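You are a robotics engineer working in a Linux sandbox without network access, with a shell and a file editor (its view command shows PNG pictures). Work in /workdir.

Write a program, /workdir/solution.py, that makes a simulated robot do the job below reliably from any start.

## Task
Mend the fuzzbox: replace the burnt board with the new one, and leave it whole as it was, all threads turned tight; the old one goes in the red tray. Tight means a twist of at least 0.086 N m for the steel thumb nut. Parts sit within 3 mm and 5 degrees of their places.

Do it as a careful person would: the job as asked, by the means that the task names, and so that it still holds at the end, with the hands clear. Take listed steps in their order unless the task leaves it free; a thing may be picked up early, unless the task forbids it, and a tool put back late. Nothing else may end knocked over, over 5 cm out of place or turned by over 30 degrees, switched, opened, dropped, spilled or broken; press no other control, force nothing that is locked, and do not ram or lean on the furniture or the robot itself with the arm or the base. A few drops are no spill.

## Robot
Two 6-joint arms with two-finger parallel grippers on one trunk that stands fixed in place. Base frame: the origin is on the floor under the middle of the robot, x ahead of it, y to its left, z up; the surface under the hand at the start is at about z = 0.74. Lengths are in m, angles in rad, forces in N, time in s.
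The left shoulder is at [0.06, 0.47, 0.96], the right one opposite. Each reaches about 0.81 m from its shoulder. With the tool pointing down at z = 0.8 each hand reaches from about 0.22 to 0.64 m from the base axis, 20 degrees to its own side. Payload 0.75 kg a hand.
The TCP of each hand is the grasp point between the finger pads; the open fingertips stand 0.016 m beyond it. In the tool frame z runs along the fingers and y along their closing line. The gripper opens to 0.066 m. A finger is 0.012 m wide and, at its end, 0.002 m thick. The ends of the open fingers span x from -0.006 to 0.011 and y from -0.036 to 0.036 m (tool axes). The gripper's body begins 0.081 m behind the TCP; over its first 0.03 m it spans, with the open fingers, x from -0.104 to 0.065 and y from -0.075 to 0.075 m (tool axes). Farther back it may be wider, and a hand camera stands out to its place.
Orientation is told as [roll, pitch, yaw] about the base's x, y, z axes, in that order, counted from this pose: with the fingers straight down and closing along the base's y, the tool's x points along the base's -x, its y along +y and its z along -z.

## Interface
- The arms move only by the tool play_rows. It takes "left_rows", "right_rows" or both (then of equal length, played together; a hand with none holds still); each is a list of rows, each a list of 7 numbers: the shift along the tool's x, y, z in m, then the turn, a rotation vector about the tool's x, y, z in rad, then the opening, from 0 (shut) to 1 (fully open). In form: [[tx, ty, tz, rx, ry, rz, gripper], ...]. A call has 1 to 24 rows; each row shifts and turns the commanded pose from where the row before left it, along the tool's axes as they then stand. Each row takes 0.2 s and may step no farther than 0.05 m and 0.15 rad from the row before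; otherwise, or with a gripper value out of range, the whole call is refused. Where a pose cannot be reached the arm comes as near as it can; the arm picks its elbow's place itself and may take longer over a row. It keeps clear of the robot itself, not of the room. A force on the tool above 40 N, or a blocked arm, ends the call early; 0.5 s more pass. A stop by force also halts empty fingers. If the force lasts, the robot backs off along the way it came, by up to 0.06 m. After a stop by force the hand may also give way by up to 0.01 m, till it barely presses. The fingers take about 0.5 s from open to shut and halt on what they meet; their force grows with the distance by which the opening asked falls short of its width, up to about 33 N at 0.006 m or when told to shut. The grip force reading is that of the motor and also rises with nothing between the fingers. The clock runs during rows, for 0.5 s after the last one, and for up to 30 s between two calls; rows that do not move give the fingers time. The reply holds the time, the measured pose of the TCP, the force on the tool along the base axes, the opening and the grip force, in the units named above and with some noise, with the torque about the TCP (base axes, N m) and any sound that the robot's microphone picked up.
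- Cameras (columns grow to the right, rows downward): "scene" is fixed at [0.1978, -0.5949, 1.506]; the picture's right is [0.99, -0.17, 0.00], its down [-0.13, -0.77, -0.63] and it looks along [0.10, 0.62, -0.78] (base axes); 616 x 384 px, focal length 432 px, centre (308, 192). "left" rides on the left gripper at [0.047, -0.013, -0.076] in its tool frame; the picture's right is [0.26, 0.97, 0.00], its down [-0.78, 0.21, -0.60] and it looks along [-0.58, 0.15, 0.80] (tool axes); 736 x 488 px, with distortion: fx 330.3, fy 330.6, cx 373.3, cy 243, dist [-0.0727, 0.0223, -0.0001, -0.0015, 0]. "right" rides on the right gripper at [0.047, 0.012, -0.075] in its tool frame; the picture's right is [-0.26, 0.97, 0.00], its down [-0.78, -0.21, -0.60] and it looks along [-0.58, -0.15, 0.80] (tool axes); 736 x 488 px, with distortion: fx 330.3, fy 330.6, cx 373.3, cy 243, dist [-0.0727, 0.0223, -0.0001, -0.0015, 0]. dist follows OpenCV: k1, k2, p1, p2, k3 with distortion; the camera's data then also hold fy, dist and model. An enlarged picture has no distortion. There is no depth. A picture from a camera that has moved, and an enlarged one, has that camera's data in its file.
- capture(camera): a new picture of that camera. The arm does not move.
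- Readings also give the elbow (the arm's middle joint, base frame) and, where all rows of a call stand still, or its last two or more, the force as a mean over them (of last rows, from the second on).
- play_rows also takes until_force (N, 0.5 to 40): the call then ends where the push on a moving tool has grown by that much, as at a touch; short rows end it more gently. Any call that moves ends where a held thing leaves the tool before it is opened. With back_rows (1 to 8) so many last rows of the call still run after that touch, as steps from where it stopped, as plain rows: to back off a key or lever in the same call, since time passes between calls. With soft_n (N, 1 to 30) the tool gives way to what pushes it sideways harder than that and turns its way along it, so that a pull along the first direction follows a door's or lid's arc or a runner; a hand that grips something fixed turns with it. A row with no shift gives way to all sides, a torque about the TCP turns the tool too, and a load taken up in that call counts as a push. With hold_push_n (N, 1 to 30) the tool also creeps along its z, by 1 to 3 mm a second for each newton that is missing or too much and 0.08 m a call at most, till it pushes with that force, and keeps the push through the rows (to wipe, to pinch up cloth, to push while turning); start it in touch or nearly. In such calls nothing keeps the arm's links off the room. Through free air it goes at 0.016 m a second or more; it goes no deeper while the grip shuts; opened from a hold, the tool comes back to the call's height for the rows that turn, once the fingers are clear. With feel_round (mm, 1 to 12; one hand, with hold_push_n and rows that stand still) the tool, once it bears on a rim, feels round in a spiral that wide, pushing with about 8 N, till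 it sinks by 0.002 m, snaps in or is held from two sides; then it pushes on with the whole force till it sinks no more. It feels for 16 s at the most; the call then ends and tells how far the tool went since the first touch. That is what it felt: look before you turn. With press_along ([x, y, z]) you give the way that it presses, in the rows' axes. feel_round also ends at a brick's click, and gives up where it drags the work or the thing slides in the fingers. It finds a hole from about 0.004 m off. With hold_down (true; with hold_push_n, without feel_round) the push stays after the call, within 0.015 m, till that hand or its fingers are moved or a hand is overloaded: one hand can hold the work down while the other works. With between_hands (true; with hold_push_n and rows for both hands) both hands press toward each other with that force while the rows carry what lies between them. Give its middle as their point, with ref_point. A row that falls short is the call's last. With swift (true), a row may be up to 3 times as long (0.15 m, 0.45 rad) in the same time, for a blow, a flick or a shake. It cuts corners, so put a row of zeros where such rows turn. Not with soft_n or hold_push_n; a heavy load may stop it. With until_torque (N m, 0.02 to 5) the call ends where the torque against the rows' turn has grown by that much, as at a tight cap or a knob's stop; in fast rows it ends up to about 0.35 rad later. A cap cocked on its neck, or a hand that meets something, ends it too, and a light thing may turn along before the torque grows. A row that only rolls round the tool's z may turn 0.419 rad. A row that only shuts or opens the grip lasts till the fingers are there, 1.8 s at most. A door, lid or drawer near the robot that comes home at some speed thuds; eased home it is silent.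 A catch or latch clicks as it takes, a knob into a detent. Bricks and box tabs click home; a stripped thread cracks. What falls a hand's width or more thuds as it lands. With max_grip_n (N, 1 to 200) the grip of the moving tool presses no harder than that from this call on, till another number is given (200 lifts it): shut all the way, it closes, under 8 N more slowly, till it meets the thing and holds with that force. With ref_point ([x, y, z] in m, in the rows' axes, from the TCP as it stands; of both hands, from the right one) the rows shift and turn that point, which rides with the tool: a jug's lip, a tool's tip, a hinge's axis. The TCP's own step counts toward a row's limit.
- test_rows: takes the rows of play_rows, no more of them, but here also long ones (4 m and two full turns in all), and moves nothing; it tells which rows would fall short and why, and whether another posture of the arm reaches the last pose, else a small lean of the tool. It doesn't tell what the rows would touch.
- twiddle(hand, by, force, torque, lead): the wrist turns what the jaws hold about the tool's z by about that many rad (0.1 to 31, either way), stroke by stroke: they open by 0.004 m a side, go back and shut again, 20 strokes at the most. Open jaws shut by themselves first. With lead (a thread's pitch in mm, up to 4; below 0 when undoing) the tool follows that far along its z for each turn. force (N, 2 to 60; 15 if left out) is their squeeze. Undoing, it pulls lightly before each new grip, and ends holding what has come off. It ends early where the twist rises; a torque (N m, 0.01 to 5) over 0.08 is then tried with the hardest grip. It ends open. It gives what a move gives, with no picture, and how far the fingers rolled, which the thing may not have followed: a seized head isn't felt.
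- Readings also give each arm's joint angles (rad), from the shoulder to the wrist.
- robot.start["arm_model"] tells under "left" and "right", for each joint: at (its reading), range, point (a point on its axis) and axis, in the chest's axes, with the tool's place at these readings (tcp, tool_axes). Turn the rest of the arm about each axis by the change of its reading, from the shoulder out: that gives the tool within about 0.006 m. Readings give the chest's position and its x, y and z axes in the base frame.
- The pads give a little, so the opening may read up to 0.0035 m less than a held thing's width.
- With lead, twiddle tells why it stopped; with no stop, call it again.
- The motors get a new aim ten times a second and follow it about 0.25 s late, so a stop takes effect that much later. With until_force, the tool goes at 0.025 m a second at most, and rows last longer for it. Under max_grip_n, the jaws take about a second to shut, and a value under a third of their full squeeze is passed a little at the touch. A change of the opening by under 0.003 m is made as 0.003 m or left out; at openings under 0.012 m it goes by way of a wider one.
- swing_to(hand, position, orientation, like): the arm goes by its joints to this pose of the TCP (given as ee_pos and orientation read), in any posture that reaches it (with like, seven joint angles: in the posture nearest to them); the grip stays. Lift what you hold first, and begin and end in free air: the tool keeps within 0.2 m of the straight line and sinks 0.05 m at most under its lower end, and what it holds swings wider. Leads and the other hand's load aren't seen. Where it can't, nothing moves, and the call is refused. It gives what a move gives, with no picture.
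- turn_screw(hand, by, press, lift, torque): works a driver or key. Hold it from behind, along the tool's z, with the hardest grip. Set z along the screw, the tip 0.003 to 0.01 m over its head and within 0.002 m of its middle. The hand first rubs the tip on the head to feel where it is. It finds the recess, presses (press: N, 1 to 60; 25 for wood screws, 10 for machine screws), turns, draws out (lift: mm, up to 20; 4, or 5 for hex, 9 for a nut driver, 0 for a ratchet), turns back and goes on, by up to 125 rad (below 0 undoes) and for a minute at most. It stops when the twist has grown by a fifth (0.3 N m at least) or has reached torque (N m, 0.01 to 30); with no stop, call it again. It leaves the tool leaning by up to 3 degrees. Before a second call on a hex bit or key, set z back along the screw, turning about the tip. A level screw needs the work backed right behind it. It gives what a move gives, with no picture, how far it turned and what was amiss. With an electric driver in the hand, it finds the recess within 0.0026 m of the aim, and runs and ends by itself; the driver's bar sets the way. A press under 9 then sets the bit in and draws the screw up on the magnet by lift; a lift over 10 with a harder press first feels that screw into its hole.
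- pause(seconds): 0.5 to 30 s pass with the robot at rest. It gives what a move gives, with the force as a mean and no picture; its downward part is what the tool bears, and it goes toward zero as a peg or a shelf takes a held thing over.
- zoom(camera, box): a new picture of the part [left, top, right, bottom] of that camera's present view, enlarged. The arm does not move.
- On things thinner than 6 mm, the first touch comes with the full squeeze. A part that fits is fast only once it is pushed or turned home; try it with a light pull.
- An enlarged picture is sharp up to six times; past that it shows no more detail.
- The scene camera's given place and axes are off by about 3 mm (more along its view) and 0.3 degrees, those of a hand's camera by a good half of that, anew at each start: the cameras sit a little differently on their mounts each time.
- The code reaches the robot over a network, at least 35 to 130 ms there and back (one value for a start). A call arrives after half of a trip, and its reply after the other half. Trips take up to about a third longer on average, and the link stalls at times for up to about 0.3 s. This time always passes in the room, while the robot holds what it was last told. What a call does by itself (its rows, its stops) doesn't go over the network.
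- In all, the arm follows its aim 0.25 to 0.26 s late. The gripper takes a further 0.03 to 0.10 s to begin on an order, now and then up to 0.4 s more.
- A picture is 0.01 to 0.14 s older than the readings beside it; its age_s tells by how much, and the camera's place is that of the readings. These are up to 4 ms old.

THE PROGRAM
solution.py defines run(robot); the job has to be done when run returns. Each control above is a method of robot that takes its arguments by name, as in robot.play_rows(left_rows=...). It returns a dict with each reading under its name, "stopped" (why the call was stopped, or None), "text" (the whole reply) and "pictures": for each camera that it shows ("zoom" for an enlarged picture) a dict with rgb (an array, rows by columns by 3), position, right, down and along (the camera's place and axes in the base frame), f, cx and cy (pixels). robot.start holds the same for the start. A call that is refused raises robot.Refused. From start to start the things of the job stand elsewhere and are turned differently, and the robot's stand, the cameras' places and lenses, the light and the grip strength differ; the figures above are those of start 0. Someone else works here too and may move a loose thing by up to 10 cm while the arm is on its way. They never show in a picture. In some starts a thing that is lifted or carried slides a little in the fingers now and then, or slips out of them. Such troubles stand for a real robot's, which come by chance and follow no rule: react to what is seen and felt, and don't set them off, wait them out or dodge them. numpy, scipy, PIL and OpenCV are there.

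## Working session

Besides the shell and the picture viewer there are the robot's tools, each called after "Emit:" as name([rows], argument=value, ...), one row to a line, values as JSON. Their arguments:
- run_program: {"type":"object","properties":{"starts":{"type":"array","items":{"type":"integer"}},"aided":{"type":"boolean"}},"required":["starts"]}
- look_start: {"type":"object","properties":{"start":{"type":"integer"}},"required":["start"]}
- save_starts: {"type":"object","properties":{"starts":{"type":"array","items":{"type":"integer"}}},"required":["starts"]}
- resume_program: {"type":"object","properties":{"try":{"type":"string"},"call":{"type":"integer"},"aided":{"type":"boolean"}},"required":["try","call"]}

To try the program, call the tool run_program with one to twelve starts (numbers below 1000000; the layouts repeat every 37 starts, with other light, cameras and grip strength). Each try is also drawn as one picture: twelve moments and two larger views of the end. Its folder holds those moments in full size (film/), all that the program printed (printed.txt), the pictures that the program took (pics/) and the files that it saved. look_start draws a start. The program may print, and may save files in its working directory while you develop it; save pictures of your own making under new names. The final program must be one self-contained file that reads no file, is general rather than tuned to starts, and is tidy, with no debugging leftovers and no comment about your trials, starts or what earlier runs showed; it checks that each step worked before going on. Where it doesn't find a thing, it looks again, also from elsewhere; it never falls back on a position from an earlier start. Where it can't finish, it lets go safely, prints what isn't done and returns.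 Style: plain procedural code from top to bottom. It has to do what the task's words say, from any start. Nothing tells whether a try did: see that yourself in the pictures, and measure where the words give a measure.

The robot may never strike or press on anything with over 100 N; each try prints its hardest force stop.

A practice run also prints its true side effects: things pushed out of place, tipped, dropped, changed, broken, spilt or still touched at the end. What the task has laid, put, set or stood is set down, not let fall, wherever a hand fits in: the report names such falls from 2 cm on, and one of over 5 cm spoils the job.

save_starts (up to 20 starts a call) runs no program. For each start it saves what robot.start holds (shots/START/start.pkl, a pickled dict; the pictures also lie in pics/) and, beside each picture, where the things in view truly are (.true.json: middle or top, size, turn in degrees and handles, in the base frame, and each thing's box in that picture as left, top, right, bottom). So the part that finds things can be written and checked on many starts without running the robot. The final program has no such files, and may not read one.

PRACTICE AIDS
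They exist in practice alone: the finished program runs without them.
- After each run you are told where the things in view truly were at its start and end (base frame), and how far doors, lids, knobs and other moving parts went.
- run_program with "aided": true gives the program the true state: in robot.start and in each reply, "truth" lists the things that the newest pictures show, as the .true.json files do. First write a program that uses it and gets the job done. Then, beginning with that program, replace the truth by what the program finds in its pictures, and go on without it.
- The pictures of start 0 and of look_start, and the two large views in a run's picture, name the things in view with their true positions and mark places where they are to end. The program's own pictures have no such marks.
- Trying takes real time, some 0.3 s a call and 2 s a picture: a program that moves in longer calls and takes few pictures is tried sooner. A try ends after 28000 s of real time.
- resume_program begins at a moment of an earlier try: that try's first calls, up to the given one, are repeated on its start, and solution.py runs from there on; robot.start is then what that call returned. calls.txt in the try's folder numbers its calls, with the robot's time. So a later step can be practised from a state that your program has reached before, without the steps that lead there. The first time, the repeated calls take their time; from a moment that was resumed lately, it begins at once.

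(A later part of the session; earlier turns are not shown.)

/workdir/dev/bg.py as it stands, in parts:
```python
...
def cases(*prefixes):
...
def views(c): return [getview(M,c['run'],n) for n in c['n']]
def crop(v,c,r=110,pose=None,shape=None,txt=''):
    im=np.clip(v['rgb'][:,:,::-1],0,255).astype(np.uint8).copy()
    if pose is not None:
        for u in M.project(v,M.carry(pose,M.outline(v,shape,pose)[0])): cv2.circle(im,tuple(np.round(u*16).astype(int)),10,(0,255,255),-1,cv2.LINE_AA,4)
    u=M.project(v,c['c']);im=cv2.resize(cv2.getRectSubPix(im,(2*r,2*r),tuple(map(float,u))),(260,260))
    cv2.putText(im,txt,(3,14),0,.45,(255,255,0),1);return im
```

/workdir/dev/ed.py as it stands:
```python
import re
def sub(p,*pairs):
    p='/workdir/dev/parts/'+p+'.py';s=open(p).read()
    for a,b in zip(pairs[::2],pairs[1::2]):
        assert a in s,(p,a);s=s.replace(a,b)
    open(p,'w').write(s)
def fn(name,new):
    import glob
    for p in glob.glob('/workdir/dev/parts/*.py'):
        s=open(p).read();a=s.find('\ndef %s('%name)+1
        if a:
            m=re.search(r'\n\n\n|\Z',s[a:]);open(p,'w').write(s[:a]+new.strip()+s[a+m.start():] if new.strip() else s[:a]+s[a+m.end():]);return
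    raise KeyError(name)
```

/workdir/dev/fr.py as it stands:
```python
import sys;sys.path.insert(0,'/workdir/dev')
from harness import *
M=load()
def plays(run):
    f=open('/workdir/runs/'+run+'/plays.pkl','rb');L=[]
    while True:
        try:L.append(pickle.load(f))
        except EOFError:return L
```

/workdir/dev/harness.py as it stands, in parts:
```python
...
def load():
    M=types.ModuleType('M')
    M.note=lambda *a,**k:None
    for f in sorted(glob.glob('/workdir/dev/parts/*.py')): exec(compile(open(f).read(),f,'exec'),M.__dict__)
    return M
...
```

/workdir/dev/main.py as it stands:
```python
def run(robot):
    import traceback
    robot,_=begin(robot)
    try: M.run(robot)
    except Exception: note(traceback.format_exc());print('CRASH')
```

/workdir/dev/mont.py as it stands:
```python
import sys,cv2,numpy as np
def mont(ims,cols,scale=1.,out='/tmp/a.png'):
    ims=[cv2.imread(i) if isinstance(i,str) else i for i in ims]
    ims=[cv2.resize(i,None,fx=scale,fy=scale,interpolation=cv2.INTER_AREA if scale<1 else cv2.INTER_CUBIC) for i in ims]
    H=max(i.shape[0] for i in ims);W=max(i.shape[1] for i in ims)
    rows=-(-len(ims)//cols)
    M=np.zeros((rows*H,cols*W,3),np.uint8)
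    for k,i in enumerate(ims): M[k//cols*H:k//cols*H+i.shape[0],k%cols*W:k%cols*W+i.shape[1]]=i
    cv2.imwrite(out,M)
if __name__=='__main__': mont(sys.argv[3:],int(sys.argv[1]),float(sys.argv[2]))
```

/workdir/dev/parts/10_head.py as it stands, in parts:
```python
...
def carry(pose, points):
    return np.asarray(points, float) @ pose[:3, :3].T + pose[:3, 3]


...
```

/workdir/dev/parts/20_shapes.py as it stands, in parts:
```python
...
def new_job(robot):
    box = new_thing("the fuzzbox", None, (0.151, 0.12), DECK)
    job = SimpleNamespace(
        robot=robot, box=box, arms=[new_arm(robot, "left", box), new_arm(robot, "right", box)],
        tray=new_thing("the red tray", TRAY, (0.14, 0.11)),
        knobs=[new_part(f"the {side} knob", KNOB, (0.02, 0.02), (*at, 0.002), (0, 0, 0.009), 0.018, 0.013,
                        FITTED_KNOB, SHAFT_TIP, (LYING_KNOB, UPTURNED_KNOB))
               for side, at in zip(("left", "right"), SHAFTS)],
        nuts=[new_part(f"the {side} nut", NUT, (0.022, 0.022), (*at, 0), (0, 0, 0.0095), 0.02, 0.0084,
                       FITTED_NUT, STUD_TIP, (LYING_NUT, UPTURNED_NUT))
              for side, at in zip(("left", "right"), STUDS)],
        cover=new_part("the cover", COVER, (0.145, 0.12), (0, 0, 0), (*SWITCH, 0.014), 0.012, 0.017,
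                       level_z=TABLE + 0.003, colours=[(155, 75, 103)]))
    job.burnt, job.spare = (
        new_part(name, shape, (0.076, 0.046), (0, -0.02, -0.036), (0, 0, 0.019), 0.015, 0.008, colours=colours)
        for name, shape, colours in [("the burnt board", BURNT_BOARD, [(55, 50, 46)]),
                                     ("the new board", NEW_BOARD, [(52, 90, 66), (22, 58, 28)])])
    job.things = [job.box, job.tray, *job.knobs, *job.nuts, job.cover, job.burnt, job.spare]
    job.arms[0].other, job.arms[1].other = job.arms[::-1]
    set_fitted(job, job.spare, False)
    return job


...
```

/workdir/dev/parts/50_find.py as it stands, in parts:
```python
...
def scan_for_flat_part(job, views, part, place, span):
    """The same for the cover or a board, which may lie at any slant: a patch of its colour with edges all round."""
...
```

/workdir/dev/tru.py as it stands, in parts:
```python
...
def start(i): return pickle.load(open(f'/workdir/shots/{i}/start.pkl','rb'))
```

```bash
cd /workdir/dev; cat parts/70_job.py
```

```text
# ---------------------------------------------------------------- steps

def get_bearings(job, box):
    """Find the box, calibrate the arms on it, and find the new board and the red tray."""
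    box.pose = level([0.39, 0.03, DECK])
    require(any(calibrate_both(job) for arm in job.arms for _ in search(job, arm, box, 0.2)),
            "the fuzzbox was not seen clearly")
    box.home = box.pose
    for arm, thing, height in zip(job.arms, (job.spare, job.tray), (TABLE + 0.004, TABLE)):
        thing.pose = level([box.pose[0, 3], box.pose[1, 3] + 0.28 * arm.side, height])
        require(any(inspect(arm, thing) for _ in search(job, arm, thing, 0.18)), thing.name + " was not found")
    job.spare.home = job.spare.pose  # the middle of the tray that it comes in


def shift_box(job, goal):
    """Take the closed box by its footswitch, just clear of the table, to the goal. Tells whether it had to be moved."""
    box, arm = job.box, best_arm(job, job.box.pose, goal)
    for count in range(4):
        find(job, arm, box)
        if norm(difference(goal, box.pose) * [1, 1, 0, 0, 0, 0.1]) < 0.01:
            return count > 0
        grasp(job, arm, job.cover, grip_pose(arm, job.cover, box.pose, goal))
        hand = hand_for(arm, goal)
        try:
            move(arm, raised(arm.pose, 0.018), raised(hand, 0.018), hand, stride=0.006, free=False)
        finally:  # wherever the hand has stopped, the box is lowered before it is let go
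            move(arm, raised(arm.pose, hand[2, 3] - arm.pose[2, 3]), stride=0.004, free=False)
            reached = arm.pose @ job.cover.in_hand
            box.pose = level([*reached[:2, 3], DECK], yaw_of(reached))
            withdraw(arm)
    raise RuntimeError("the fuzzbox does not follow the hand")


def draw_up_box(job, box):
    """Set the box where both hands get at it, clear of the trays, and keep a place free for the cover."""
    x, y = np.clip(box.pose[:2, 3], [0.382, -0.045], [0.405, 0.045])
    y = np.clip(y, job.tray.pose[1, 3] + 0.2, job.spare.pose[1, 3] - 0.2)
    if shift_box(job, level([x, y, DECK], np.clip(yaw_of(box.pose), -1.9, -1.7))):
        require(calibrate_both(job), "the fuzzbox was not seen clearly")
    require(any(choose_spot(job, arm, job.cover) for arm in job.arms), "there is no room on the table for the cover")


def put_back_box(job, box):
    shift_box(job, box.home)


def begin_removal(job, arm, part):
    require(choose_spot(job, arm, part), "there is no room on the table for " + part.name)
    find(job, arm, job.box)


def unplug(job, arm, part, hand):
    """Pull a push-fit part off, harder and harder, while the other hand holds the box down."""
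    hold_box(job, arm.other, part)
    grasp(job, arm, part, hand)
    start, angles = arm.pose, arm.angles
    for force in range(6, 36, 2):
        reply = bear(arm, angles, force * Z)
        if "pop" in reply["text"] or arm.pose[2, 3] > start[2, 3] + 0.004:
            break
    note('pulled', part.name, force, "pop" in reply["text"])
    lift_off(job, arm, start)
    rest(arm.other)


def push_home(job, arm):
    """Push the held part down, harder and harder, until it snaps in."""
    angles = arm.angles
    for force in range(13, 41, 3):
        if not arm.snapped:
            bear(arm, angles, -force * Z)
            note('   push', force, round(height_over_seat(job, arm) * 1e3, 1))
    require(arm.snapped, arm.held.name + " does not snap in")


def take_off_knob(job, knob):
    arm = best_arm(job, pose_of(job, knob))
    begin_removal(job, arm, knob)
    place = carry(pose_of(job, knob), knob.pinch)
    held_from = facing(arm.other, pressing_pose(arm.other, job.box.pose, knob))
    yaws = [yaw for yaw in yaw_of(job.box.pose) + FLATS if 1.3 < wrap(held_from - yaw) * arm.side < 2.1]
    unplug(job, arm, knob, pinch_pose(arm, (place, nearest_angle(yaws, heading(arm, place)))))
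    set_down(arm, knob.spot)


def nut_pose(job, nut, yaw):
    return hand_pose(pose_of(job, nut)[:3, 3] + (0.0035 + TIP) * Z, yaw)


def reach_for_nut(job, arm, nut):
    reach_for(job, arm, nut, nut_pose(job, nut, heading(arm, pose_of(job, nut)[:3, 3])))


def wind_back(job, arm, nut, angle, inset=0.0005):
    """Open, turn the wrist to this angle from its middle, see where the nut is now and
    take it again, by inset off the wrist's axis toward the middle of the pads."""
    if arm.opening == 0:
        bear(arm, arm.angles, 3 * Z)
    grip(arm, 0.042)
    roll(arm, arm.side * arm.angles[5] + angle)
    require(glimpse(look(arm), job.box), "the fuzzbox is no longer where it was")
    goal = nut_pose(job, nut, facing(arm, arm.pose)) @ frame(-inset * X)
    for allowed in np.linspace(0.001, 0.0018, 9):
        if norm(difference(goal, arm.pose)[:3] / [1, 1, 1.6]) > allowed:
            move(arm, goal, stride=0.002)
    note('   wind', (difference(arm.pose, goal) * 1e3).round(1), round(nut.rise * 1e3, 1))
    grip(arm, 0)
    require(abs(arm.width - nut.width) < 0.003, "the fingers missed " + nut.name)
    bear(arm, arm.angles, -7 * Z)


def screw(job, arm, nut, angle, pace=0.4, **options):
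    """Turn the nut clockwise, keeping count of its height. Tells whether the twist ended the turn."""
    before = arm.angles[5]
    stopped = roll(arm, angle, pace, **options)["stopped"]
    nut.rise += arm.side * (arm.angles[5] - before) * LEAD
    nut.seat[2, 3] = np.clip(nut.rise, 0, THREAD)
    set_fitted(job, nut, True)
    if stopped: note('stop', options, nut.rise / LEAD, arm.angles[5] - before)
    return stopped


def comes_off(job, arm, nut):
    """Lift the nut a little and see whether the box stays behind."""
    wind_back(job, arm, nut, STROKE / 2)
    screw(job, arm, nut, -STROKE / 2)
    start = arm.pose
    nut.in_hand = inv(start) @ level([*start[:2, 3], pose_of(job, nut)[2, 3]], yaw_of(job.box.pose))
    arm.held, arm.snapped = nut, False
    move(arm, raised(start, 0.012), stride=0.002, free=False)
    box, _ = fit(check_hold(arm), CLOSED, job.box.pose, [0.005] * 3 + [0.05] * 3)
    gap = (arm.pose @ nut.in_hand - box @ nut.seat)[2, 3]
    note('free?', gap * 1e3, (arm.pose[2, 3] - start[2, 3]) * 1e3)
    if gap < 0.005:
        move(arm, start, stride=0.002, free=False)
        let_go(arm)
    return gap >= 0.005


def take_off_nut(job, nut):
    arm = best_arm(job, pose_of(job, nut))
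    begin_removal(job, arm, nut)
    reach_for_nut(job, arm, nut)
    for _ in range(14):
        if nut.rise > THREAD and comes_off(job, arm, nut):
            lift_off(job, arm, arm.pose)
            return set_down(arm, nut.spot)
        wind_back(job, arm, nut, STROKE / 2)
        screw(job, arm, nut, -STROKE)
    raise RuntimeError(nut.name + " does not come off")


def take_off_cover(job, cover):
    arm = next((arm for arm in job.arms if choose_spot(job, arm, cover)), None)
    require(arm, "there is no room on the table for the cover")
    find(job, arm, job.box)
    grasp(job, arm, cover, grip_pose(arm, cover, job.box.pose, cover.spot))
    lift_off(job, arm, arm.pose)
    set_down(arm, cover.spot)


def take_out_board(job, board):
    arm = best_arm(job, pose_of(job, board), job.tray.pose)
    find(job, arm, job.box)
    unplug(job, arm, board, grip_pose(arm, board, pose_of(job, board)))
    move(arm, raised(arm.pose, 0.045), stride=0.007)


def tray_place(job, arm):
    """Where the burnt board goes in the red tray: square to its walls, the way round that suits the arm."""
    place, square = job.tray.pose[:3, 3], yaw_of(job.tray.pose)
    handy = heading(arm, place) + (0 if arm.side > 0 else np.pi)
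    return level(place + 0.004 * Z, nearest_angle(square + np.arange(4) * np.pi / 2, handy))


def lay_in_tray(job, arm):
    travel(arm, raised(hand_for(arm, tray_place(job, arm)), 0.04))
    arm.held.shape = BURNT_BOARD_ON_RED
    if not glimpse(check_hold(arm), job.tray):
        find(job, arm, job.tray)
    set_down(arm, tray_place(job, arm))


def lies_in_tray(job, arm, board):
    board.shape = BURNT_BOARD_ON_RED if norm((board.pose - job.tray.pose)[:2, 3]) < 0.06 else BURNT_BOARD
    find(job, arm, board)
    find(job, arm, job.tray)
    return (np.abs(carry(inv(job.tray.pose) @ board.pose, PLATE)[:, :2]) < np.array(job.tray.size) / 2).all()


def put_in_tray(job, board):
    arm = next((arm for arm in job.arms if arm.held), best_arm(job, board.pose, job.tray.pose))
    if not arm.held:
        if lies_in_tray(job, arm, board):
            return
        pick_up(job, arm, board, tray_place(job, arm))
    lay_in_tray(job, arm)
    require(lies_in_tray(job, arm, board), board.name + " is not in the red tray")


def fetch(job, part, gap):
    """Pick the part up and lower it onto its seat. Gives the arm that holds it there."""
    arm = best_arm(job, part.pose, job.box.pose @ part.seat)
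    if not part.pin:  # a large part will hide the box, so the hand looks first, from where it will stand
        find(job, arm, job.box)
        glimpse(look_from(arm, raised(grip_pose(arm, part, job.box.pose @ part.seat, part.pose), 0.06)), job.box)
    pick_up(job, arm, part, job.box.pose @ part.seat)
    lower_in(job, arm, gap)
    return arm


def plug_in(job, part):
    arm = fetch(job, part, part.depth / 2 + 0.0005)
    push_home(job, arm)
    set_fitted(job, part, True)
    withdraw(arm)


def put_on(job, part):
    arm = fetch(job, part, 0.0045)
    part.rise = part.seat[2, 3]
    set_fitted(job, part, True)
    withdraw(arm)


def run_down(job, arm, nut):
    """Give the nut one stroke, near the cover a slow one in overlapping parts. Tells whether the twist rose."""
    wind_back(job, arm, nut, -STROKE / 2)
    if nut.rise > 0.0015:
        return screw(job, arm, nut, STROKE, until_torque=0.08)
    for _ in range(3):
        if screw(job, arm, nut, (STROKE + 0.4) / 3, 0.085, until_torque=0.08):
            return True
        screw(job, arm, nut, -0.2)
    return False


def tighten(job, nut):
    """Run the nut down until the twist rises, then try it with twice the twist that counts as tight."""
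    arm = best_arm(job, pose_of(job, nut))
    find(job, arm, job.box)
    reach_for_nut(job, arm, nut)
    for _ in range(14):
        if run_down(job, arm, nut):
            withdraw(arm)
            swing(arm, raised(arm.pose, 0.02))
            reach_for_nut(job, arm, nut)
            wind_back(job, arm, nut, 0, 0.002)
            if screw(job, arm, nut, 0.7, 0.03, until_torque=2 * TIGHT):
                screw(job, arm, nut, 0.06, 0.03)
                withdraw(arm)
                stand_back(job)
                return require(nut.rise < 0.0015, nut.name + " jams before it is down")
    raise RuntimeError(nut.name + " does not get tight")


# ---------------------------------------------------------------- the job

def empty_hands(job):
    """Set down what the hands hold, note where anything fell that they have lost, and bring them to rest."""
    for arm in job.arms:
        part = arm.held
        if part:
            grip(arm, 0)
            set_fitted(job, part, arm.snapped or (part.fitted and height_over_seat(job, arm) < part.depth))
            reached = arm.pose @ part.in_hand
            part.pose = level([*reached[:2, 3], part.level_z], yaw_of(reached))
            if not part.fitted and arm.width < 0.004:
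                part.lost_by = arm
        if part and not part.fitted and arm.width >= 0.004:
            move(arm, raised(arm.pose, 0.03), stride=0.004, free=False)
            rest(arm.other)
            if part is job.burnt:
                lay_in_tray(job, arm)
                continue
            if part.spot is None or norm((part.spot - part.pose)[:2, 3]) < 0.01:
                choose_spot(job, arm, part)
            set_down(arm, part.spot)
        elif arm.opening == 0 and not arm.lying_low and not arm.at_rest:
            withdraw(arm)
    stand_back(job)


def retrieve_flat_part(job, arm, part):
    """Take hold of the fallen cover or board, the hand following its slant as far as there is room."""
    find_fallen(job, arm, part)
    place = carry(part.pose, part.pinch)
    yaw, bank, pitch = Rotation.from_matrix(part.pose[:3, :3]).as_euler("ZXY")
    note('LIE', part.name, 'slant %.2f %.2f' % (bank, pitch), part.pose[:3, 3], yaw)
    off_the_stand = 6 * max(0, 0.25 - place[0]) * np.sin(yaw)
    bank = np.clip(off_the_stand if off_the_stand or part is job.cover else bank, -0.5, 0.5)
    part.pose = hand_pose(place, yaw, -pitch, bank) @ frame(axes=DOWN) @ frame(-part.pinch)  # as the pads will turn it
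    hand = pinch_pose(arm, (place, yaw if arm.side > 0 else yaw + np.pi),
                      wanted=np.clip(-pitch * arm.side, -0.4, 0.4), bank=bank * arm.side)
    arm.opening = part.width + 0.02
    descend(arm, hand)
    grip(arm, 0)
    if arm.width < 0.004 and part is job.burnt:  # it lies upside down, and is taken by its edges
        grip(arm, SPAN)
        move(arm, raised(hand, -0.008), stride=0.002, free=False)
        part.pose = raised(part.pose, -0.007)
    take_hold(job, arm, part, askew=True)


def nearest_obstacle(job, pose):
    """The yaw and distance from a fallen part to what stands nearest to it."""
    obstacles = carry(job.box.pose, prism(STUDS + SHAFTS + [SWITCH], 0))
    if not over_box(job, pose):
        obstacles = [small.pose[:3, 3] for small in job.knobs + job.nuts if not small.fitted and not small.lost_by]
        for middle, thing in ((job.box.pose, job.box), (job.tray.pose, job.tray), (job.spare.home, job.tray)):
            half, place = np.r_[thing.size, 0] / 2, (inv(middle) @ pose)[:3, 3]
            obstacles.extend(carry(middle, np.clip(place + [X, -X, Y, -Y], -half, half)))
    way = min((obstacles - pose[:3, 3])[:, :2], key=norm)
    return np.arctan2(way[1], way[0]), norm(way)


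def fallen_grip_pose(job, arm, part, tipping_yaw):
    """How to grip a fallen knob or nut: across its axis if there is room, else with the fingers along what is
    nearest. On the cover the hand leans back, so that it can tip the part farther forward."""
    place, (toward, room) = carry(part.pose, part.pinch), nearest_obstacle(job, part.pose)
    on_cover, lying = over_box(job, part.pose), part.shape is part.lying_shape
    yaw = yaw_of(part.pose) if lying and room > (0.028 if on_cover else 0.04) else toward
    handy = heading(arm, place) + 1.4 * arm.side * (on_cover and part.shape is part.upturned_shape)
    yaw = nearest_angle([yaw, yaw + np.pi], tipping_yaw if lying else handy)
    lean = -0.36 * (part.shape is not part.upright_shape) if on_cover else 0.2 * np.cos(yaw - toward) * (room < 0.02)
    return pinch_pose(arm, (place, yaw), wanted=lean)


def retrieve_round_part(job, arm, part):
    """Take hold of a fallen knob or nut, tipping it over on the middle of the cover until it is
    the right way up. A nut that has fallen back on its stud stays there."""
    find(job, arm, job.box)
    seat = job.box.pose @ part.seat
    for _ in range(7):
        find_fallen(job, arm, part)
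        if part.pose[1, 3] * arm.side < -0.05 and not over_box(job, part.pose):
            rest(arm)
            arm, part.spot = arm.other, None
            continue
        tipping = low_pose(arm, job.box.pose, (0, 0.007, 0.003), (-0.94, 0.33))
        upright = part.shape is part.upright_shape
        note('LIE', part.name, 'lying' if part.shape is part.lying_shape else 'upright' if upright else 'upturned', part.pose[:3, 3], yaw_of(part.pose))
        if upright and norm((part.pose - seat)[:2, 3]) < 0.007:
            if part.shape is NUT:
                return set_fitted(job, part, True)
            part.pose = raised(seat, part.depth / 2)
        arm.opening = part.width + 0.015
        descend(arm, fallen_grip_pose(job, arm, part, facing(arm, tipping)))
        take_hold(job, arm, part, askew=not upright)
        if upright:
            return
        move(arm, raised(arm.pose, TRAVEL + 0.05 - arm.pose[2, 3]), stride=0.008, free=False)
        come_in_low(arm, tipping)
        part.pose = level([*carry(arm.pose, PINCH)[:2], DECK])
        let_go(arm)
        rest(arm)
    raise RuntimeError(part.name + " does not stand upright")


def recover(job):
    """After something went wrong, get every part either onto its seat or onto the table."""
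    empty_hands(job)
    for part in job.things:
        if part.lost_by:
            retrieve = retrieve_round_part if part.round else retrieve_flat_part
            retrieve(job, part.lost_by, part)
            part.lost_by = None
            empty_hands(job)


def finish(job):
    """Leave the hands empty and clear; a part that can't be set on the table stays on what stopped it."""
    if not any(attempt(job, empty_hands) for _ in range(3)):
        for arm in job.arms:
            if arm.held:
                withdraw(arm)
        stand_back(job)


def attempt(job, action, *things):
    """Whether the action went through; if not, says why."""
    try:
        action(job, *things)
    except Exception as trouble:
        print("Trouble:", trouble)
        note('TROUBLE', action.__name__, trouble)
        return False
    return True


def carry_out(job, step, thing):
    fitted = thing.fitted
    for _ in range(4):
        if attempt(job, step, thing):
            return True
        if not any(attempt(job, recover) for _ in range(3)):
            return False
        if thing.fitted != fitted:
            return True
    return False


def steps_of(job):
    steps = [(get_bearings, job.box, "find {}, the new board and the red tray"),
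             (draw_up_box, job.box, "set {} within reach")]
    steps += [(take_off_knob, knob, "pull off {}") for knob in job.knobs]
    steps += [(take_off_nut, nut, "unscrew {}") for nut in job.nuts]
    steps += [(take_off_cover, job.cover, "lift off {}"), (take_out_board, job.burnt, "pull out {}"),
              (put_in_tray, job.burnt, "put {} in the red tray"), (plug_in, job.spare, "plug in {}"),
              (put_on, job.cover, "put {} back on")]
    for nut in job.nuts:
        steps += [(put_on, nut, "put {} back on"), (tighten, nut, "tighten {}")]
    steps += [(plug_in, knob, "push {} back on") for knob in job.knobs]
    return steps + [(put_back_box, job.box, "put {} back in its place")]


def run(robot):
    job = new_job(robot)
    steps, undone = steps_of(job), []
    for count, (step, thing, _) in enumerate(steps):
        note('=====', count, step.__name__, thing.name)
        if carry_out(job, step, thing):
            continue
        undone.append(steps[count])
        if step not in (put_in_tray, tighten):  # nothing else waits for these two
            undone += steps[count + 1:]
            break
    if not attempt(job, finish):
        print("Not done: take the hands clear")
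    for _, thing, wording in undone:
        print("Not done:", wording.format(thing.name))
    if not undone:
        print("The fuzzbox is mended.")
```

```bash
cd /workdir/dev; cat hdr.py | head -150; echo ------; cat xbig.py; echo -----; cat go.sh build.sh
```

```text
import sys; sys.path.insert(0,'/workdir/dev')
import harness,pickle,numpy as np
M=harness.load()
def begin(robot,ck=None):
    n,state=pickle.load(open('/workdir/runs/'+ck,'rb')) if ck else (0,None)
    robot=harness.Proxy(robot,M,n);globals().update({k:v for k,v in M.__dict__.items() if k!='run' and k[:2]!='__'})
    if ck:
        for a in state[0] if isinstance(state,tuple) else state.arms: a.robot=robot
    return robot,state
------
def run(robot):
    import traceback,os,pickle
    robot,_=begin(robot)
    start=int(os.getcwd().split('start')[-1]);rng=np.random.default_rng(start)
    try:
        job=new_job(robot);S=steps_of(job)
        def do(*ks):
            for k in ks:
                note('=====',k,S[k][0].__name__,S[k][1].name);assert carry_out(job,*S[k][:2])
        def drops(part,count,key):
            for c in range(count):
                note('=====',20+c,'drop',part.name)
                seat=job.box.pose@part.seat;arm=best_arm(job,part.pose,seat)
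                if not attempt(job,lambda j:pick_up(job,arm,part,seat)):
                    attempt(job,recover);continue
                b=raised(hand_for(arm,seat),0.05-part.seat[2,3]);route=route_for_load(arm,b)+[b]
                k=min(len(route)-1,int(rng.uniform(0.3,1.05)*len(route)))
                move(arm,*route[:k],route[k]@frame(axes=turn(rng.uniform(-0.05,0.05)*X+rng.uniform(-0.05,0.05)*Y)),stride=0.016)
                at=arm.pose@part.in_hand
                if part is job.burnt: part.shape=BURNT_BOARD
                grip(arm,arm.width+0.006);move(arm,raised(arm.pose,0.012),free=False);grip(arm,0);n0=robot.n
                empty_hands(job)
                views=look_round(arm,np.r_[at[:2,3],TABLE+0.02],0.18)
                T=sum([v['truth'] or [] for v in views[::-1]],[]);t=[t for t in T if key in t['name'] and 'centre' in t]
                note('DROP',part.name,'from',(inv(job.box.pose)@at)[:3,3].round(3),'to',*([carry(inv(job.box.pose),t[0]['centre']).round(3),t[0]['centre'],'tilt',t[0]['tilt']] if t else ['?']),'views',[v['n'] for v in views])
                pickle.dump(dict(n=[v['n'] for v in views],part=part.name,at=at,box=job.box.pose,truth=T,t=t[0] if t else None,poses={o.name:(o.fitted,o.pose) for o in job.things}),open('big.pkl','ab'))
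                ok=any(attempt(job,recover) for _ in range(2))
                note('RESULT',part.name,ok,n0,robot.n)
                if not ok:
                    part.lost_by=None;attempt(job,empty_hands);return False
            return True
        do(0,1,2,3,4,5,6,7,8)
        order=[(job.cover,3,'cover'),(job.burnt,2,'burnt'),(job.spare,2,'new board')]
        for o in order[start%3:]+order[:start%3]:
            if not drops(*o) and over_box(job,o[0].pose,0.02): break
        attempt(job,finish)
    except Exception: note(traceback.format_exc());print('CRASH')
-----
#!/bin/bash
cd /workdir; cat dev/hdr.py dev/main.py > solution.py
#!/bin/bash
cd /workdir; cat dev/parts/*.py | grep -v "note(" > ${1:-solution.py}; python3 dev/lint.py ${1:-solution.py}; wc -l ${1:-solution.py}
```

```bash
cd /workdir/dev; cat bg.py be2.py; ls /workdir/runs/049_start1 | head -20
```

```text
from fr import *
import glob
from mont import mont
def cases(*prefixes):
    out=[]
    for p in prefixes:
      for d in sorted(glob.glob('/workdir/runs/'+p+'*')):
        if not os.path.exists(d+'/big.pkl'): continue
        f=open(d+'/big.pkl','rb')
        while True:
            try:c=pickle.load(f)
            except EOFError:break
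            c['run']=os.path.basename(d);b=[t for t in c['truth'] if t['name']=='fuzzbox case' and 'centre' in t]
            c['off']=np.r_[c['box'][:2,3]-b[0]['centre'][:2],0] if b else np.zeros(3);c['c']=c['t']['centre']+c['off'];out.append(c)
    return out
def views(c): return [getview(M,c['run'],n) for n in c['n']]
def crop(v,c,r=110,pose=None,shape=None,txt=''):
    im=np.clip(v['rgb'][:,:,::-1],0,255).astype(np.uint8).copy()
    if pose is not None:
        for u in M.project(v,M.carry(pose,M.outline(v,shape,pose)[0])): cv2.circle(im,tuple(np.round(u*16).astype(int)),10,(0,255,255),-1,cv2.LINE_AA,4)
    u=M.project(v,c['c']);im=cv2.resize(cv2.getRectSubPix(im,(2*r,2*r),tuple(map(float,u))),(260,260))
    cv2.putText(im,txt,(3,14),0,.45,(255,255,0),1);return im
from bg import *
globals().update({k:v for k,v in M.__dict__.items() if k[:2]!='__'})
C=cases(*sys.argv[3:])
for i,c in enumerate(C):
    if i%int(sys.argv[2])!=int(sys.argv[1]): continue
    V=views(c);t0=time.time()
    job=new_job(SimpleNamespace(start=pickle.load(open('/workdir/runs/%s/start.pkl'%c['run'],'rb'))))
    part=[t for t in job.things if t.name==c['part']][0];part.pose=c['at']
    r=scan_for_flat_part(job,V,part,c['at'][:3,3],0.2)
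    if not r: print(i,'none');continue
    s,p,_=r[0];mid=(0,0,0.01 if 'cover' in c['part'] else 0.012);dy=np.degrees(wrap(yaw_of(p)-np.radians(c['t']['yaw'])))
    if s<0.5 or norm(carry(p,mid)-c['c'])>0.005 or abs(dy)>5: print(i,c['part'][4:9],'tilt',c['t']['tilt'],'| %.2f tilt %.0f'%(s,np.degrees(np.arccos(p[2,2]))),((carry(p,mid)-c['c'])*1e3).round(),'dyaw %.0f'%dy,'%.0fs'%(time.time()-t0),flush=True)
big.pkl
calls.txt
film
film.png
locs.pkl
log.txt
map_135.png
map_145.png
map_189.png
map_235.png
map_347.png
map_464.png
pics
plays.pkl
printed.txt
solution.py
start.pkl
views
```

```bash
cd /workdir/dev; cat > t1.py <<'E'
from bg import *
C=cases('049')
last=None
for i,c in enumerate(C):
    b=[t for t in c['truth'] if t['name']=='fuzzbox case' and 'centre' in t]
    print(i,c['run'][4:],c['part'][4:9],'case',b[0]['centre'] if b else None,b[0]['yaw'] if b else None,'believed',c['box'][:2,3].round(3))
E
python3 t1.py
```

```text
0 start1 burnt case [0.362, -0.041, 0.769] -98.0 believed [ 0.372 -0.046]
1 start1 burnt case [0.362, -0.041, 0.769] -98.0 believed [ 0.372 -0.046]
2 start1 new b case [0.359, -0.048, 0.769] -107.0 believed [ 0.372 -0.046]
3 start1 new b case [0.359, -0.048, 0.769] -107.0 believed [ 0.372 -0.046]
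4 start1 cover case [0.359, -0.048, 0.769] -107.0 believed [ 0.372 -0.046]
5 start1 cover case [0.359, -0.048, 0.769] -107.0 believed [ 0.372 -0.046]
6 start1 cover case [0.359, -0.048, 0.769] -107.0 believed [ 0.372 -0.046]
7 start18 cover case [0.366, -0.04, 0.769] -107.0 believed [ 0.373 -0.036]
8 start18 burnt case [0.366, -0.04, 0.769] -107.0 believed [ 0.373 -0.036]
9 start18 burnt case [0.366, -0.04, 0.769] -107.0 believed [ 0.373 -0.036]
10 start18 new b case [0.358, -0.044, 0.769] -114.0 believed [ 0.373 -0.036]
11 start18 new b case [0.358, -0.044, 0.769] -114.0 believed [ 0.373 -0.036]
12 start19 burnt case [0.375, -0.036, 0.769] -98.0 believed [ 0.388 -0.047]
13 start19 burnt case [0.375, -0.036, 0.769] -98.0 believed [ 0.388 -0.047]
14 start19 new b case [0.375, -0.036, 0.769] -98.0 believed [ 0.388 -0.047]
15 start19 new b case [0.375, -0.034, 0.769] -98.0 believed [ 0.388 -0.047]
16 start19 cover case [0.387, -0.04, 0.769] -100.0 believed [ 0.388 -0.047]
17 start19 cover case [0.387, -0.04, 0.769] -100.0 believed [ 0.388 -0.047]
18 start19 cover case [0.387, -0.04, 0.769] -100.0 believed [ 0.388 -0.047]
19 start2 new b case [0.399, -0.024, 0.769] -102.0 believed [ 0.398 -0.024]
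20 start2 new b case [0.399, -0.024, 0.769] -102.0 believed [ 0.398 -0.024]
21 start2 cover case [0.399, -0.024, 0.769] -102.0 believed [ 0.398 -0.024]
22 start2 burnt case [0.399, -0.024, 0.769] -102.0 believed [ 0.398 -0.024]
23 start20 new b case [0.391, 0.017, 0.769] -93.0 believed [0.379 0.007]
24 start20 cover case [0.391, 0.017, 0.769] -93.0 believed [0.379 0.007]
25 start20 cover case [0.391, 0.017, 0.769] -93.0 believed [0.379 0.007]
26 start20 cover case [0.391, 0.017, 0.769] -93.0 believed [0.379 0.007]
27 start20 burnt case [0.391, 0.017, 0.769] -93.0 believed [0.379 0.007]
28 start21 cover case [0.394, 0.015, 0.769] -94.0 believed [0.391 0.01 ]
29 start21 cover case [0.394, 0.015, 0.769] -94.0 believed [0.391 0.01 ]
30 start21 burnt case [0.394, 0.015, 0.769] -94.0 believed [0.391 0.01 ]
31 start21 burnt case [0.394, 0.015, 0.769] -94.0 believed [0.391 0.01 ]
32 start24 cover case [0.399, 0.028, 0.769] -96.0 believed [0.403 0.022]
33 start24 cover case [0.399, 0.028, 0.769] -96.0 believed [0.403 0.022]
34 start24 cover case [0.399, 0.028, 0.769] -96.0 believed [0.403 0.022]
35 start24 burnt case [0.398, 0.028, 0.769] -96.0 believed [0.403 0.022]
36 start24 burnt case [0.397, 0.027, 0.769] -96.0 believed [0.403 0.022]
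37 start24 new b case [0.397, 0.027, 0.769] -96.0 believed [0.403 0.022]
38 start24 new b case [0.396, 0.027, 0.769] -96.0 believed [0.403 0.022]
39 start26 new b case [0.401, 0.043, 0.769] -105.0 believed [0.404 0.045]
40 start26 new b case [0.401, 0.043, 0.769] -105.0 believed [0.404 0.045]
41 start26 cover case [0.401, 0.043, 0.769] -105.0 believed [0.404 0.045]
42 start26 cover case [0.401, 0.043, 0.769] -105.0 believed [0.404 0.045]
43 start26 cover case [0.401, 0.043, 0.769] -105.0 believed [0.404 0.045]
```

```bash
cd /workdir/dev; cat > t1.py <<'E'
from bg import *
C=cases('049')
ims=[]
for i in (13,21,22,31,23,15):
    c=C[i]
    for v in views(c): ims.append(crop(v,c,150,txt='%d %s'%(i,c['part'])))
mont(ims,6,1.0)
E
python3 t1.py; (python3 be2.py 0 2 049 & python3 be2.py 1 2 049; wait)
```

```text
0 burnt tilt 43 | 0.45 tilt 39 [-1.  1. -2.] dyaw -0 5s
2 new b tilt 0 | 0.69 tilt 0 [-3. -6. -0.] dyaw -0 4s
1 burnt tilt 34 | 0.41 tilt 32 [ 4.  1. 24.] dyaw -1 9s
3 new b tilt 0 | 0.67 tilt 0 [-4. -6. -1.] dyaw -0 4s
4 cover tilt 15 | 0.68 tilt 15 [-3. -6. -0.] dyaw 0 5s
5 cover tilt 6 | 0.72 tilt 6 [-3. -7. -0.] dyaw 0 5s
6 cover tilt 17 | 0.70 tilt 17 [-4. -6.  0.] dyaw -0 6s
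8 burnt tilt 0 | 0.48 tilt 13 [-3.  1.  5.] dyaw -2 4s
10 new b tilt 6 | 0.77 tilt 6 [-11.  -2.   1.] dyaw 1 4s
9 burnt tilt 38 | 0.43 tilt 25 [ 20.  -0. -32.] dyaw -98 5s
11 new b tilt 0 | 0.64 tilt 1 [-8. -2. -1.] dyaw 0 4s
12 burnt tilt 0 | 0.38 tilt 24 [ -7.  -2. -10.] dyaw -19 7s
13 burnt tilt 21 | 0.45 tilt 20 [ -3.   0. -10.] dyaw -5 5s
16 cover tilt 6 | 0.72 tilt 6 [14. -1.  0.] dyaw -1 5s
15 new b tilt 38 | 0.35 tilt 52 [ 3.  4. -4.] dyaw -1 9s
18 cover tilt 25 | 0.53 tilt 25 [13. -1.  0.] dyaw -0 6s
17 cover tilt 21 | 0.62 tilt 21 [13. -1.  1.] dyaw -1 6s
22 burnt tilt 0 | 0.40 tilt 4 [-0.  1. -2.] dyaw 180 4s
21 none
23 new b tilt 180 | 0.74 tilt 0 [2. 3. 7.] dyaw -1 4s
25 cover tilt 7 | 0.70 tilt 7 [ 6.  0. -0.] dyaw -1 5s
30 burnt tilt 0 | 0.45 tilt 3 [-3. -3. -7.] dyaw -1 4s
27 burnt tilt 180 | 0.65 tilt 1 [-4.  1.  7.] dyaw -1 3s
31 burnt tilt 63 | 0.39 tilt 11 [  3. 125. -30.] dyaw -90 6s
43 cover tilt 0 | 0.37 tilt 0 [ 123. -284.  777.] dyaw 168 10s
```

View /tmp/a.png

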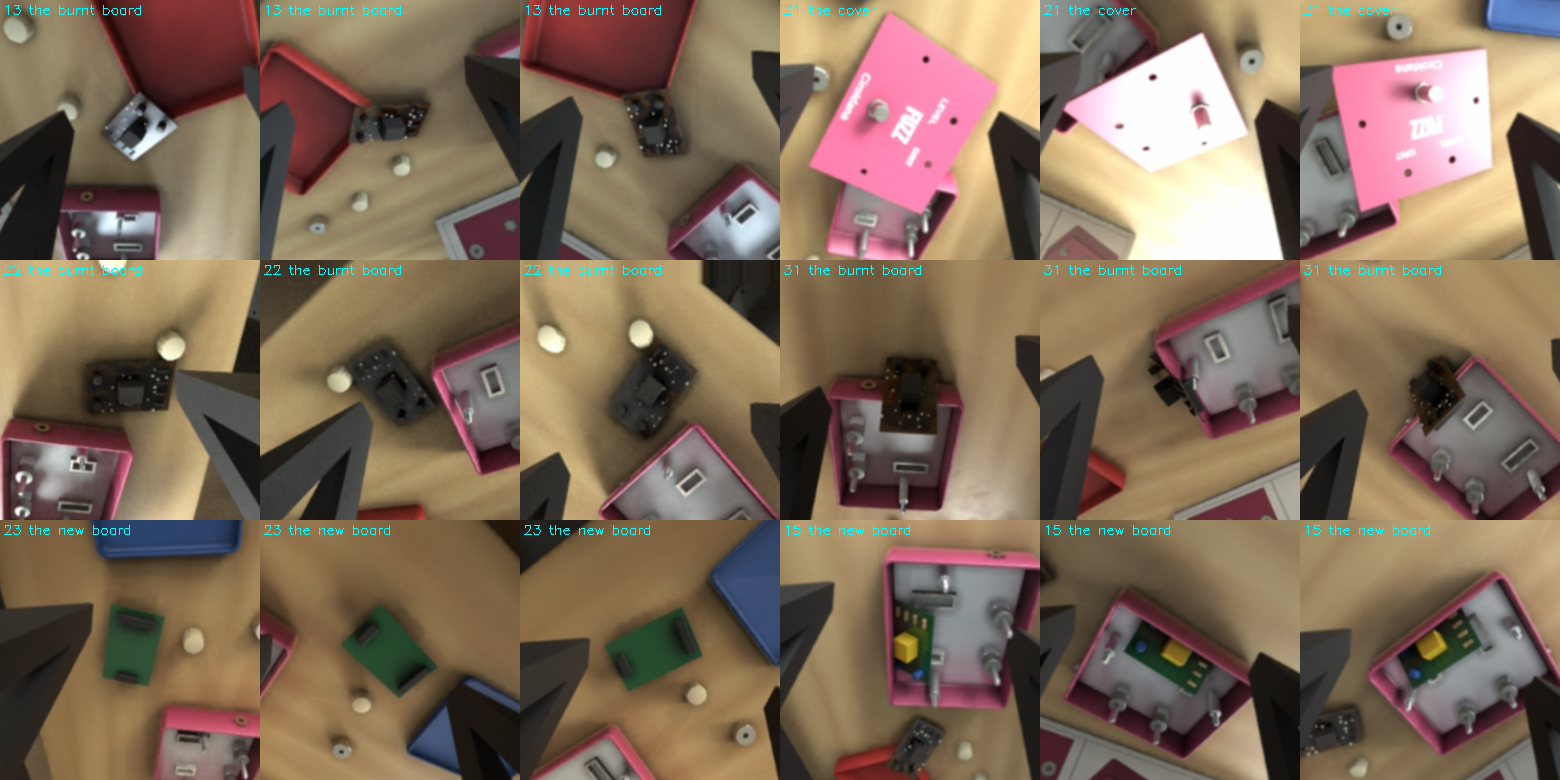

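```bash
cd /workdir/dev; nproc; cat > be3.py <<'E'
from bg import *
globals().update({k:v for k,v in M.__dict__.items() if k[:2]!='__'})
C=[c for c in cases('048','049') if sys.argv[1] in c['part'] and c['c'][2]>0.5]
for cols in eval(sys.argv[2]):
    out=[]
    for i,c in enumerate(C):
        V=views(c)
        job=new_job(SimpleNamespace(start=pickle.load(open('/workdir/runs/%s/start.pkl'%c['run'],'rb'))))
        part=[t for t in job.things if t.name==c['part']][0];part.pose=c['at'];part.colours=cols
        r=scan_for_flat_part(job,V,part,c['at'][:3,3],0.2)
        if not r: out.append('%d:none'%i);continue
        s,p,_=r[0];mid=(0,0,0.01 if 'cover' in c['part'] else 0.012)
        out.append('%d:%.2f/%.0f/%.0f'%(i,s,norm(carry(p,mid)-c['c'])*1e3,np.degrees(np.arccos(p[2,2]))-c['t']['tilt']))
    print(cols,' '.join(out),flush=True)
E
(timeout 550 python3 be3.py burnt "[[(55,50,46)],[(42,38,34)],[(34,30,26)]]" & timeout 550 python3 be3.py cover "[[(155,75,103),(245,112,160)]]"; wait)
```

```text
2
[(55, 50, 46)] 0:0.51/5/12 1:0.59/8/-126 2:0.59/1/3 3:0.51/9/-174 4:0.58/2/2 5:0.65/2/-0 6:0.52/1/-0 7:0.70/2/6 8:0.45/2/-4 9:0.41/25/-2 10:0.48/6/13 11:0.43/38/-13 12:0.38/12/24 13:0.45/10/-1 14:0.40/2/4 15:0.65/8/-179 16:0.45/8/3 17:0.39/129/-52 18:0.67/2/0 19:0.69/3/1
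[(42, 38, 34)] 0:0.60/3/8 1:0.65/7/-127 2:0.55/1/3 3:0.53/11/-174 4:0.60/2/2 5:0.66/2/-1 6:0.54/1/-0 7:0.73/1/6 8:0.56/2/-2 9:0.46/11/-20 10:0.54/3/10 11:0.42/8/-10 12:0.41/10/13 13:0.44/7/-3 14:0.46/2/5 15:0.67/7/-179 16:0.47/9/25 17:0.33/22/-18 18:0.63/2/0 19:0.64/3/3
[(155, 75, 103), (245, 112, 160)] 0:0.62/1/-0 1:0.64/2/-1 2:0.60/1/0 3:0.75/2/0 4:0.72/1/-0 5:none 6:0.71/2/1 7:0.72/2/0 8:0.70/2/0 9:0.61/1/-0 10:0.56/3/0 11:0.62/2/0 12:0.67/3/0 13:0.72/2/0 14:0.72/2/0 15:0.66/2/0 16:0.65/1/0 17:0.61/1/-0 18:0.70/1/-0 19:0.68/7/-0 20:0.72/7/-0 21:0.70/7/-0 22:0.72/4/0 23:0.72/14/0 24:0.63/13/-0 25:0.57/13/-0 26:0.41/2/0 27:0.66/3/0 28:0.70/6/0 29:0.70/3/-0 30:0.63/1/0 31:0.70/3/0 32:0.70/3/-0 33:0.65/2/-0 34:0.60/2/0 35:0.64/1/-0 36:0.71/1/0
[(34, 30, 26)] 0:0.61/3/7 1:0.65/7/-126 2:0.50/8/4 3:0.49/5/-165 4:0.52/8/10 5:0.56/3/-1 6:0.50/1/-0 7:0.61/2/5 8:0.61/2/-1 9:0.49/2/7 10:0.54/6/11 11:0.39/8/-9 12:0.41/10/13 13:0.42/6/-2 14:0.48/5/17 15:0.63/7/-179 16:0.46/7/40 17:0.36/6/-10 18:0.51/3/-0 19:0.53/4/4
```

```bash
cd /workdir/dev; PYTHONPATH=. python3 - <<'E'
from ed import *
sub('20_shapes','colours=[(155, 75, 103)]','colours=[(155, 75, 103), (245, 112, 160)]','[(55, 50, 46)]','[(42, 38, 34)]')
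E
cp -r parts parts_v8; ./build.sh /tmp/final.py; ./go.sh; cat drops.txt; cat main.py; cat sm.sh
```

```text
unused ['run']
long []
1526 /tmp/final.py
{}
def run(robot):
    import traceback
    robot,_=begin(robot)
    try: M.run(robot)
    except Exception: note(traceback.format_exc());print('CRASH')
#!/bin/bash
# sm.sh run : short summary of each try
cd /workdir/runs; for d in ${1}*; do echo "## $d $(grep '^[0-9]' $d/log.txt | tail -1 | cut -d' ' -f1,2) $(tail -1 $d/printed.txt)"; awk '/^=====/{s=$2} /^[0-9]/{n=$1} /TROUBLE|Traceback|Error/{print "  ["s"]",n,substr($0,1,150)} /thud|crack|left the|leaves|clatter/{print "  ["s"]",substr($0,1,200)}' $d/log.txt | head -${2:-12}; done
```

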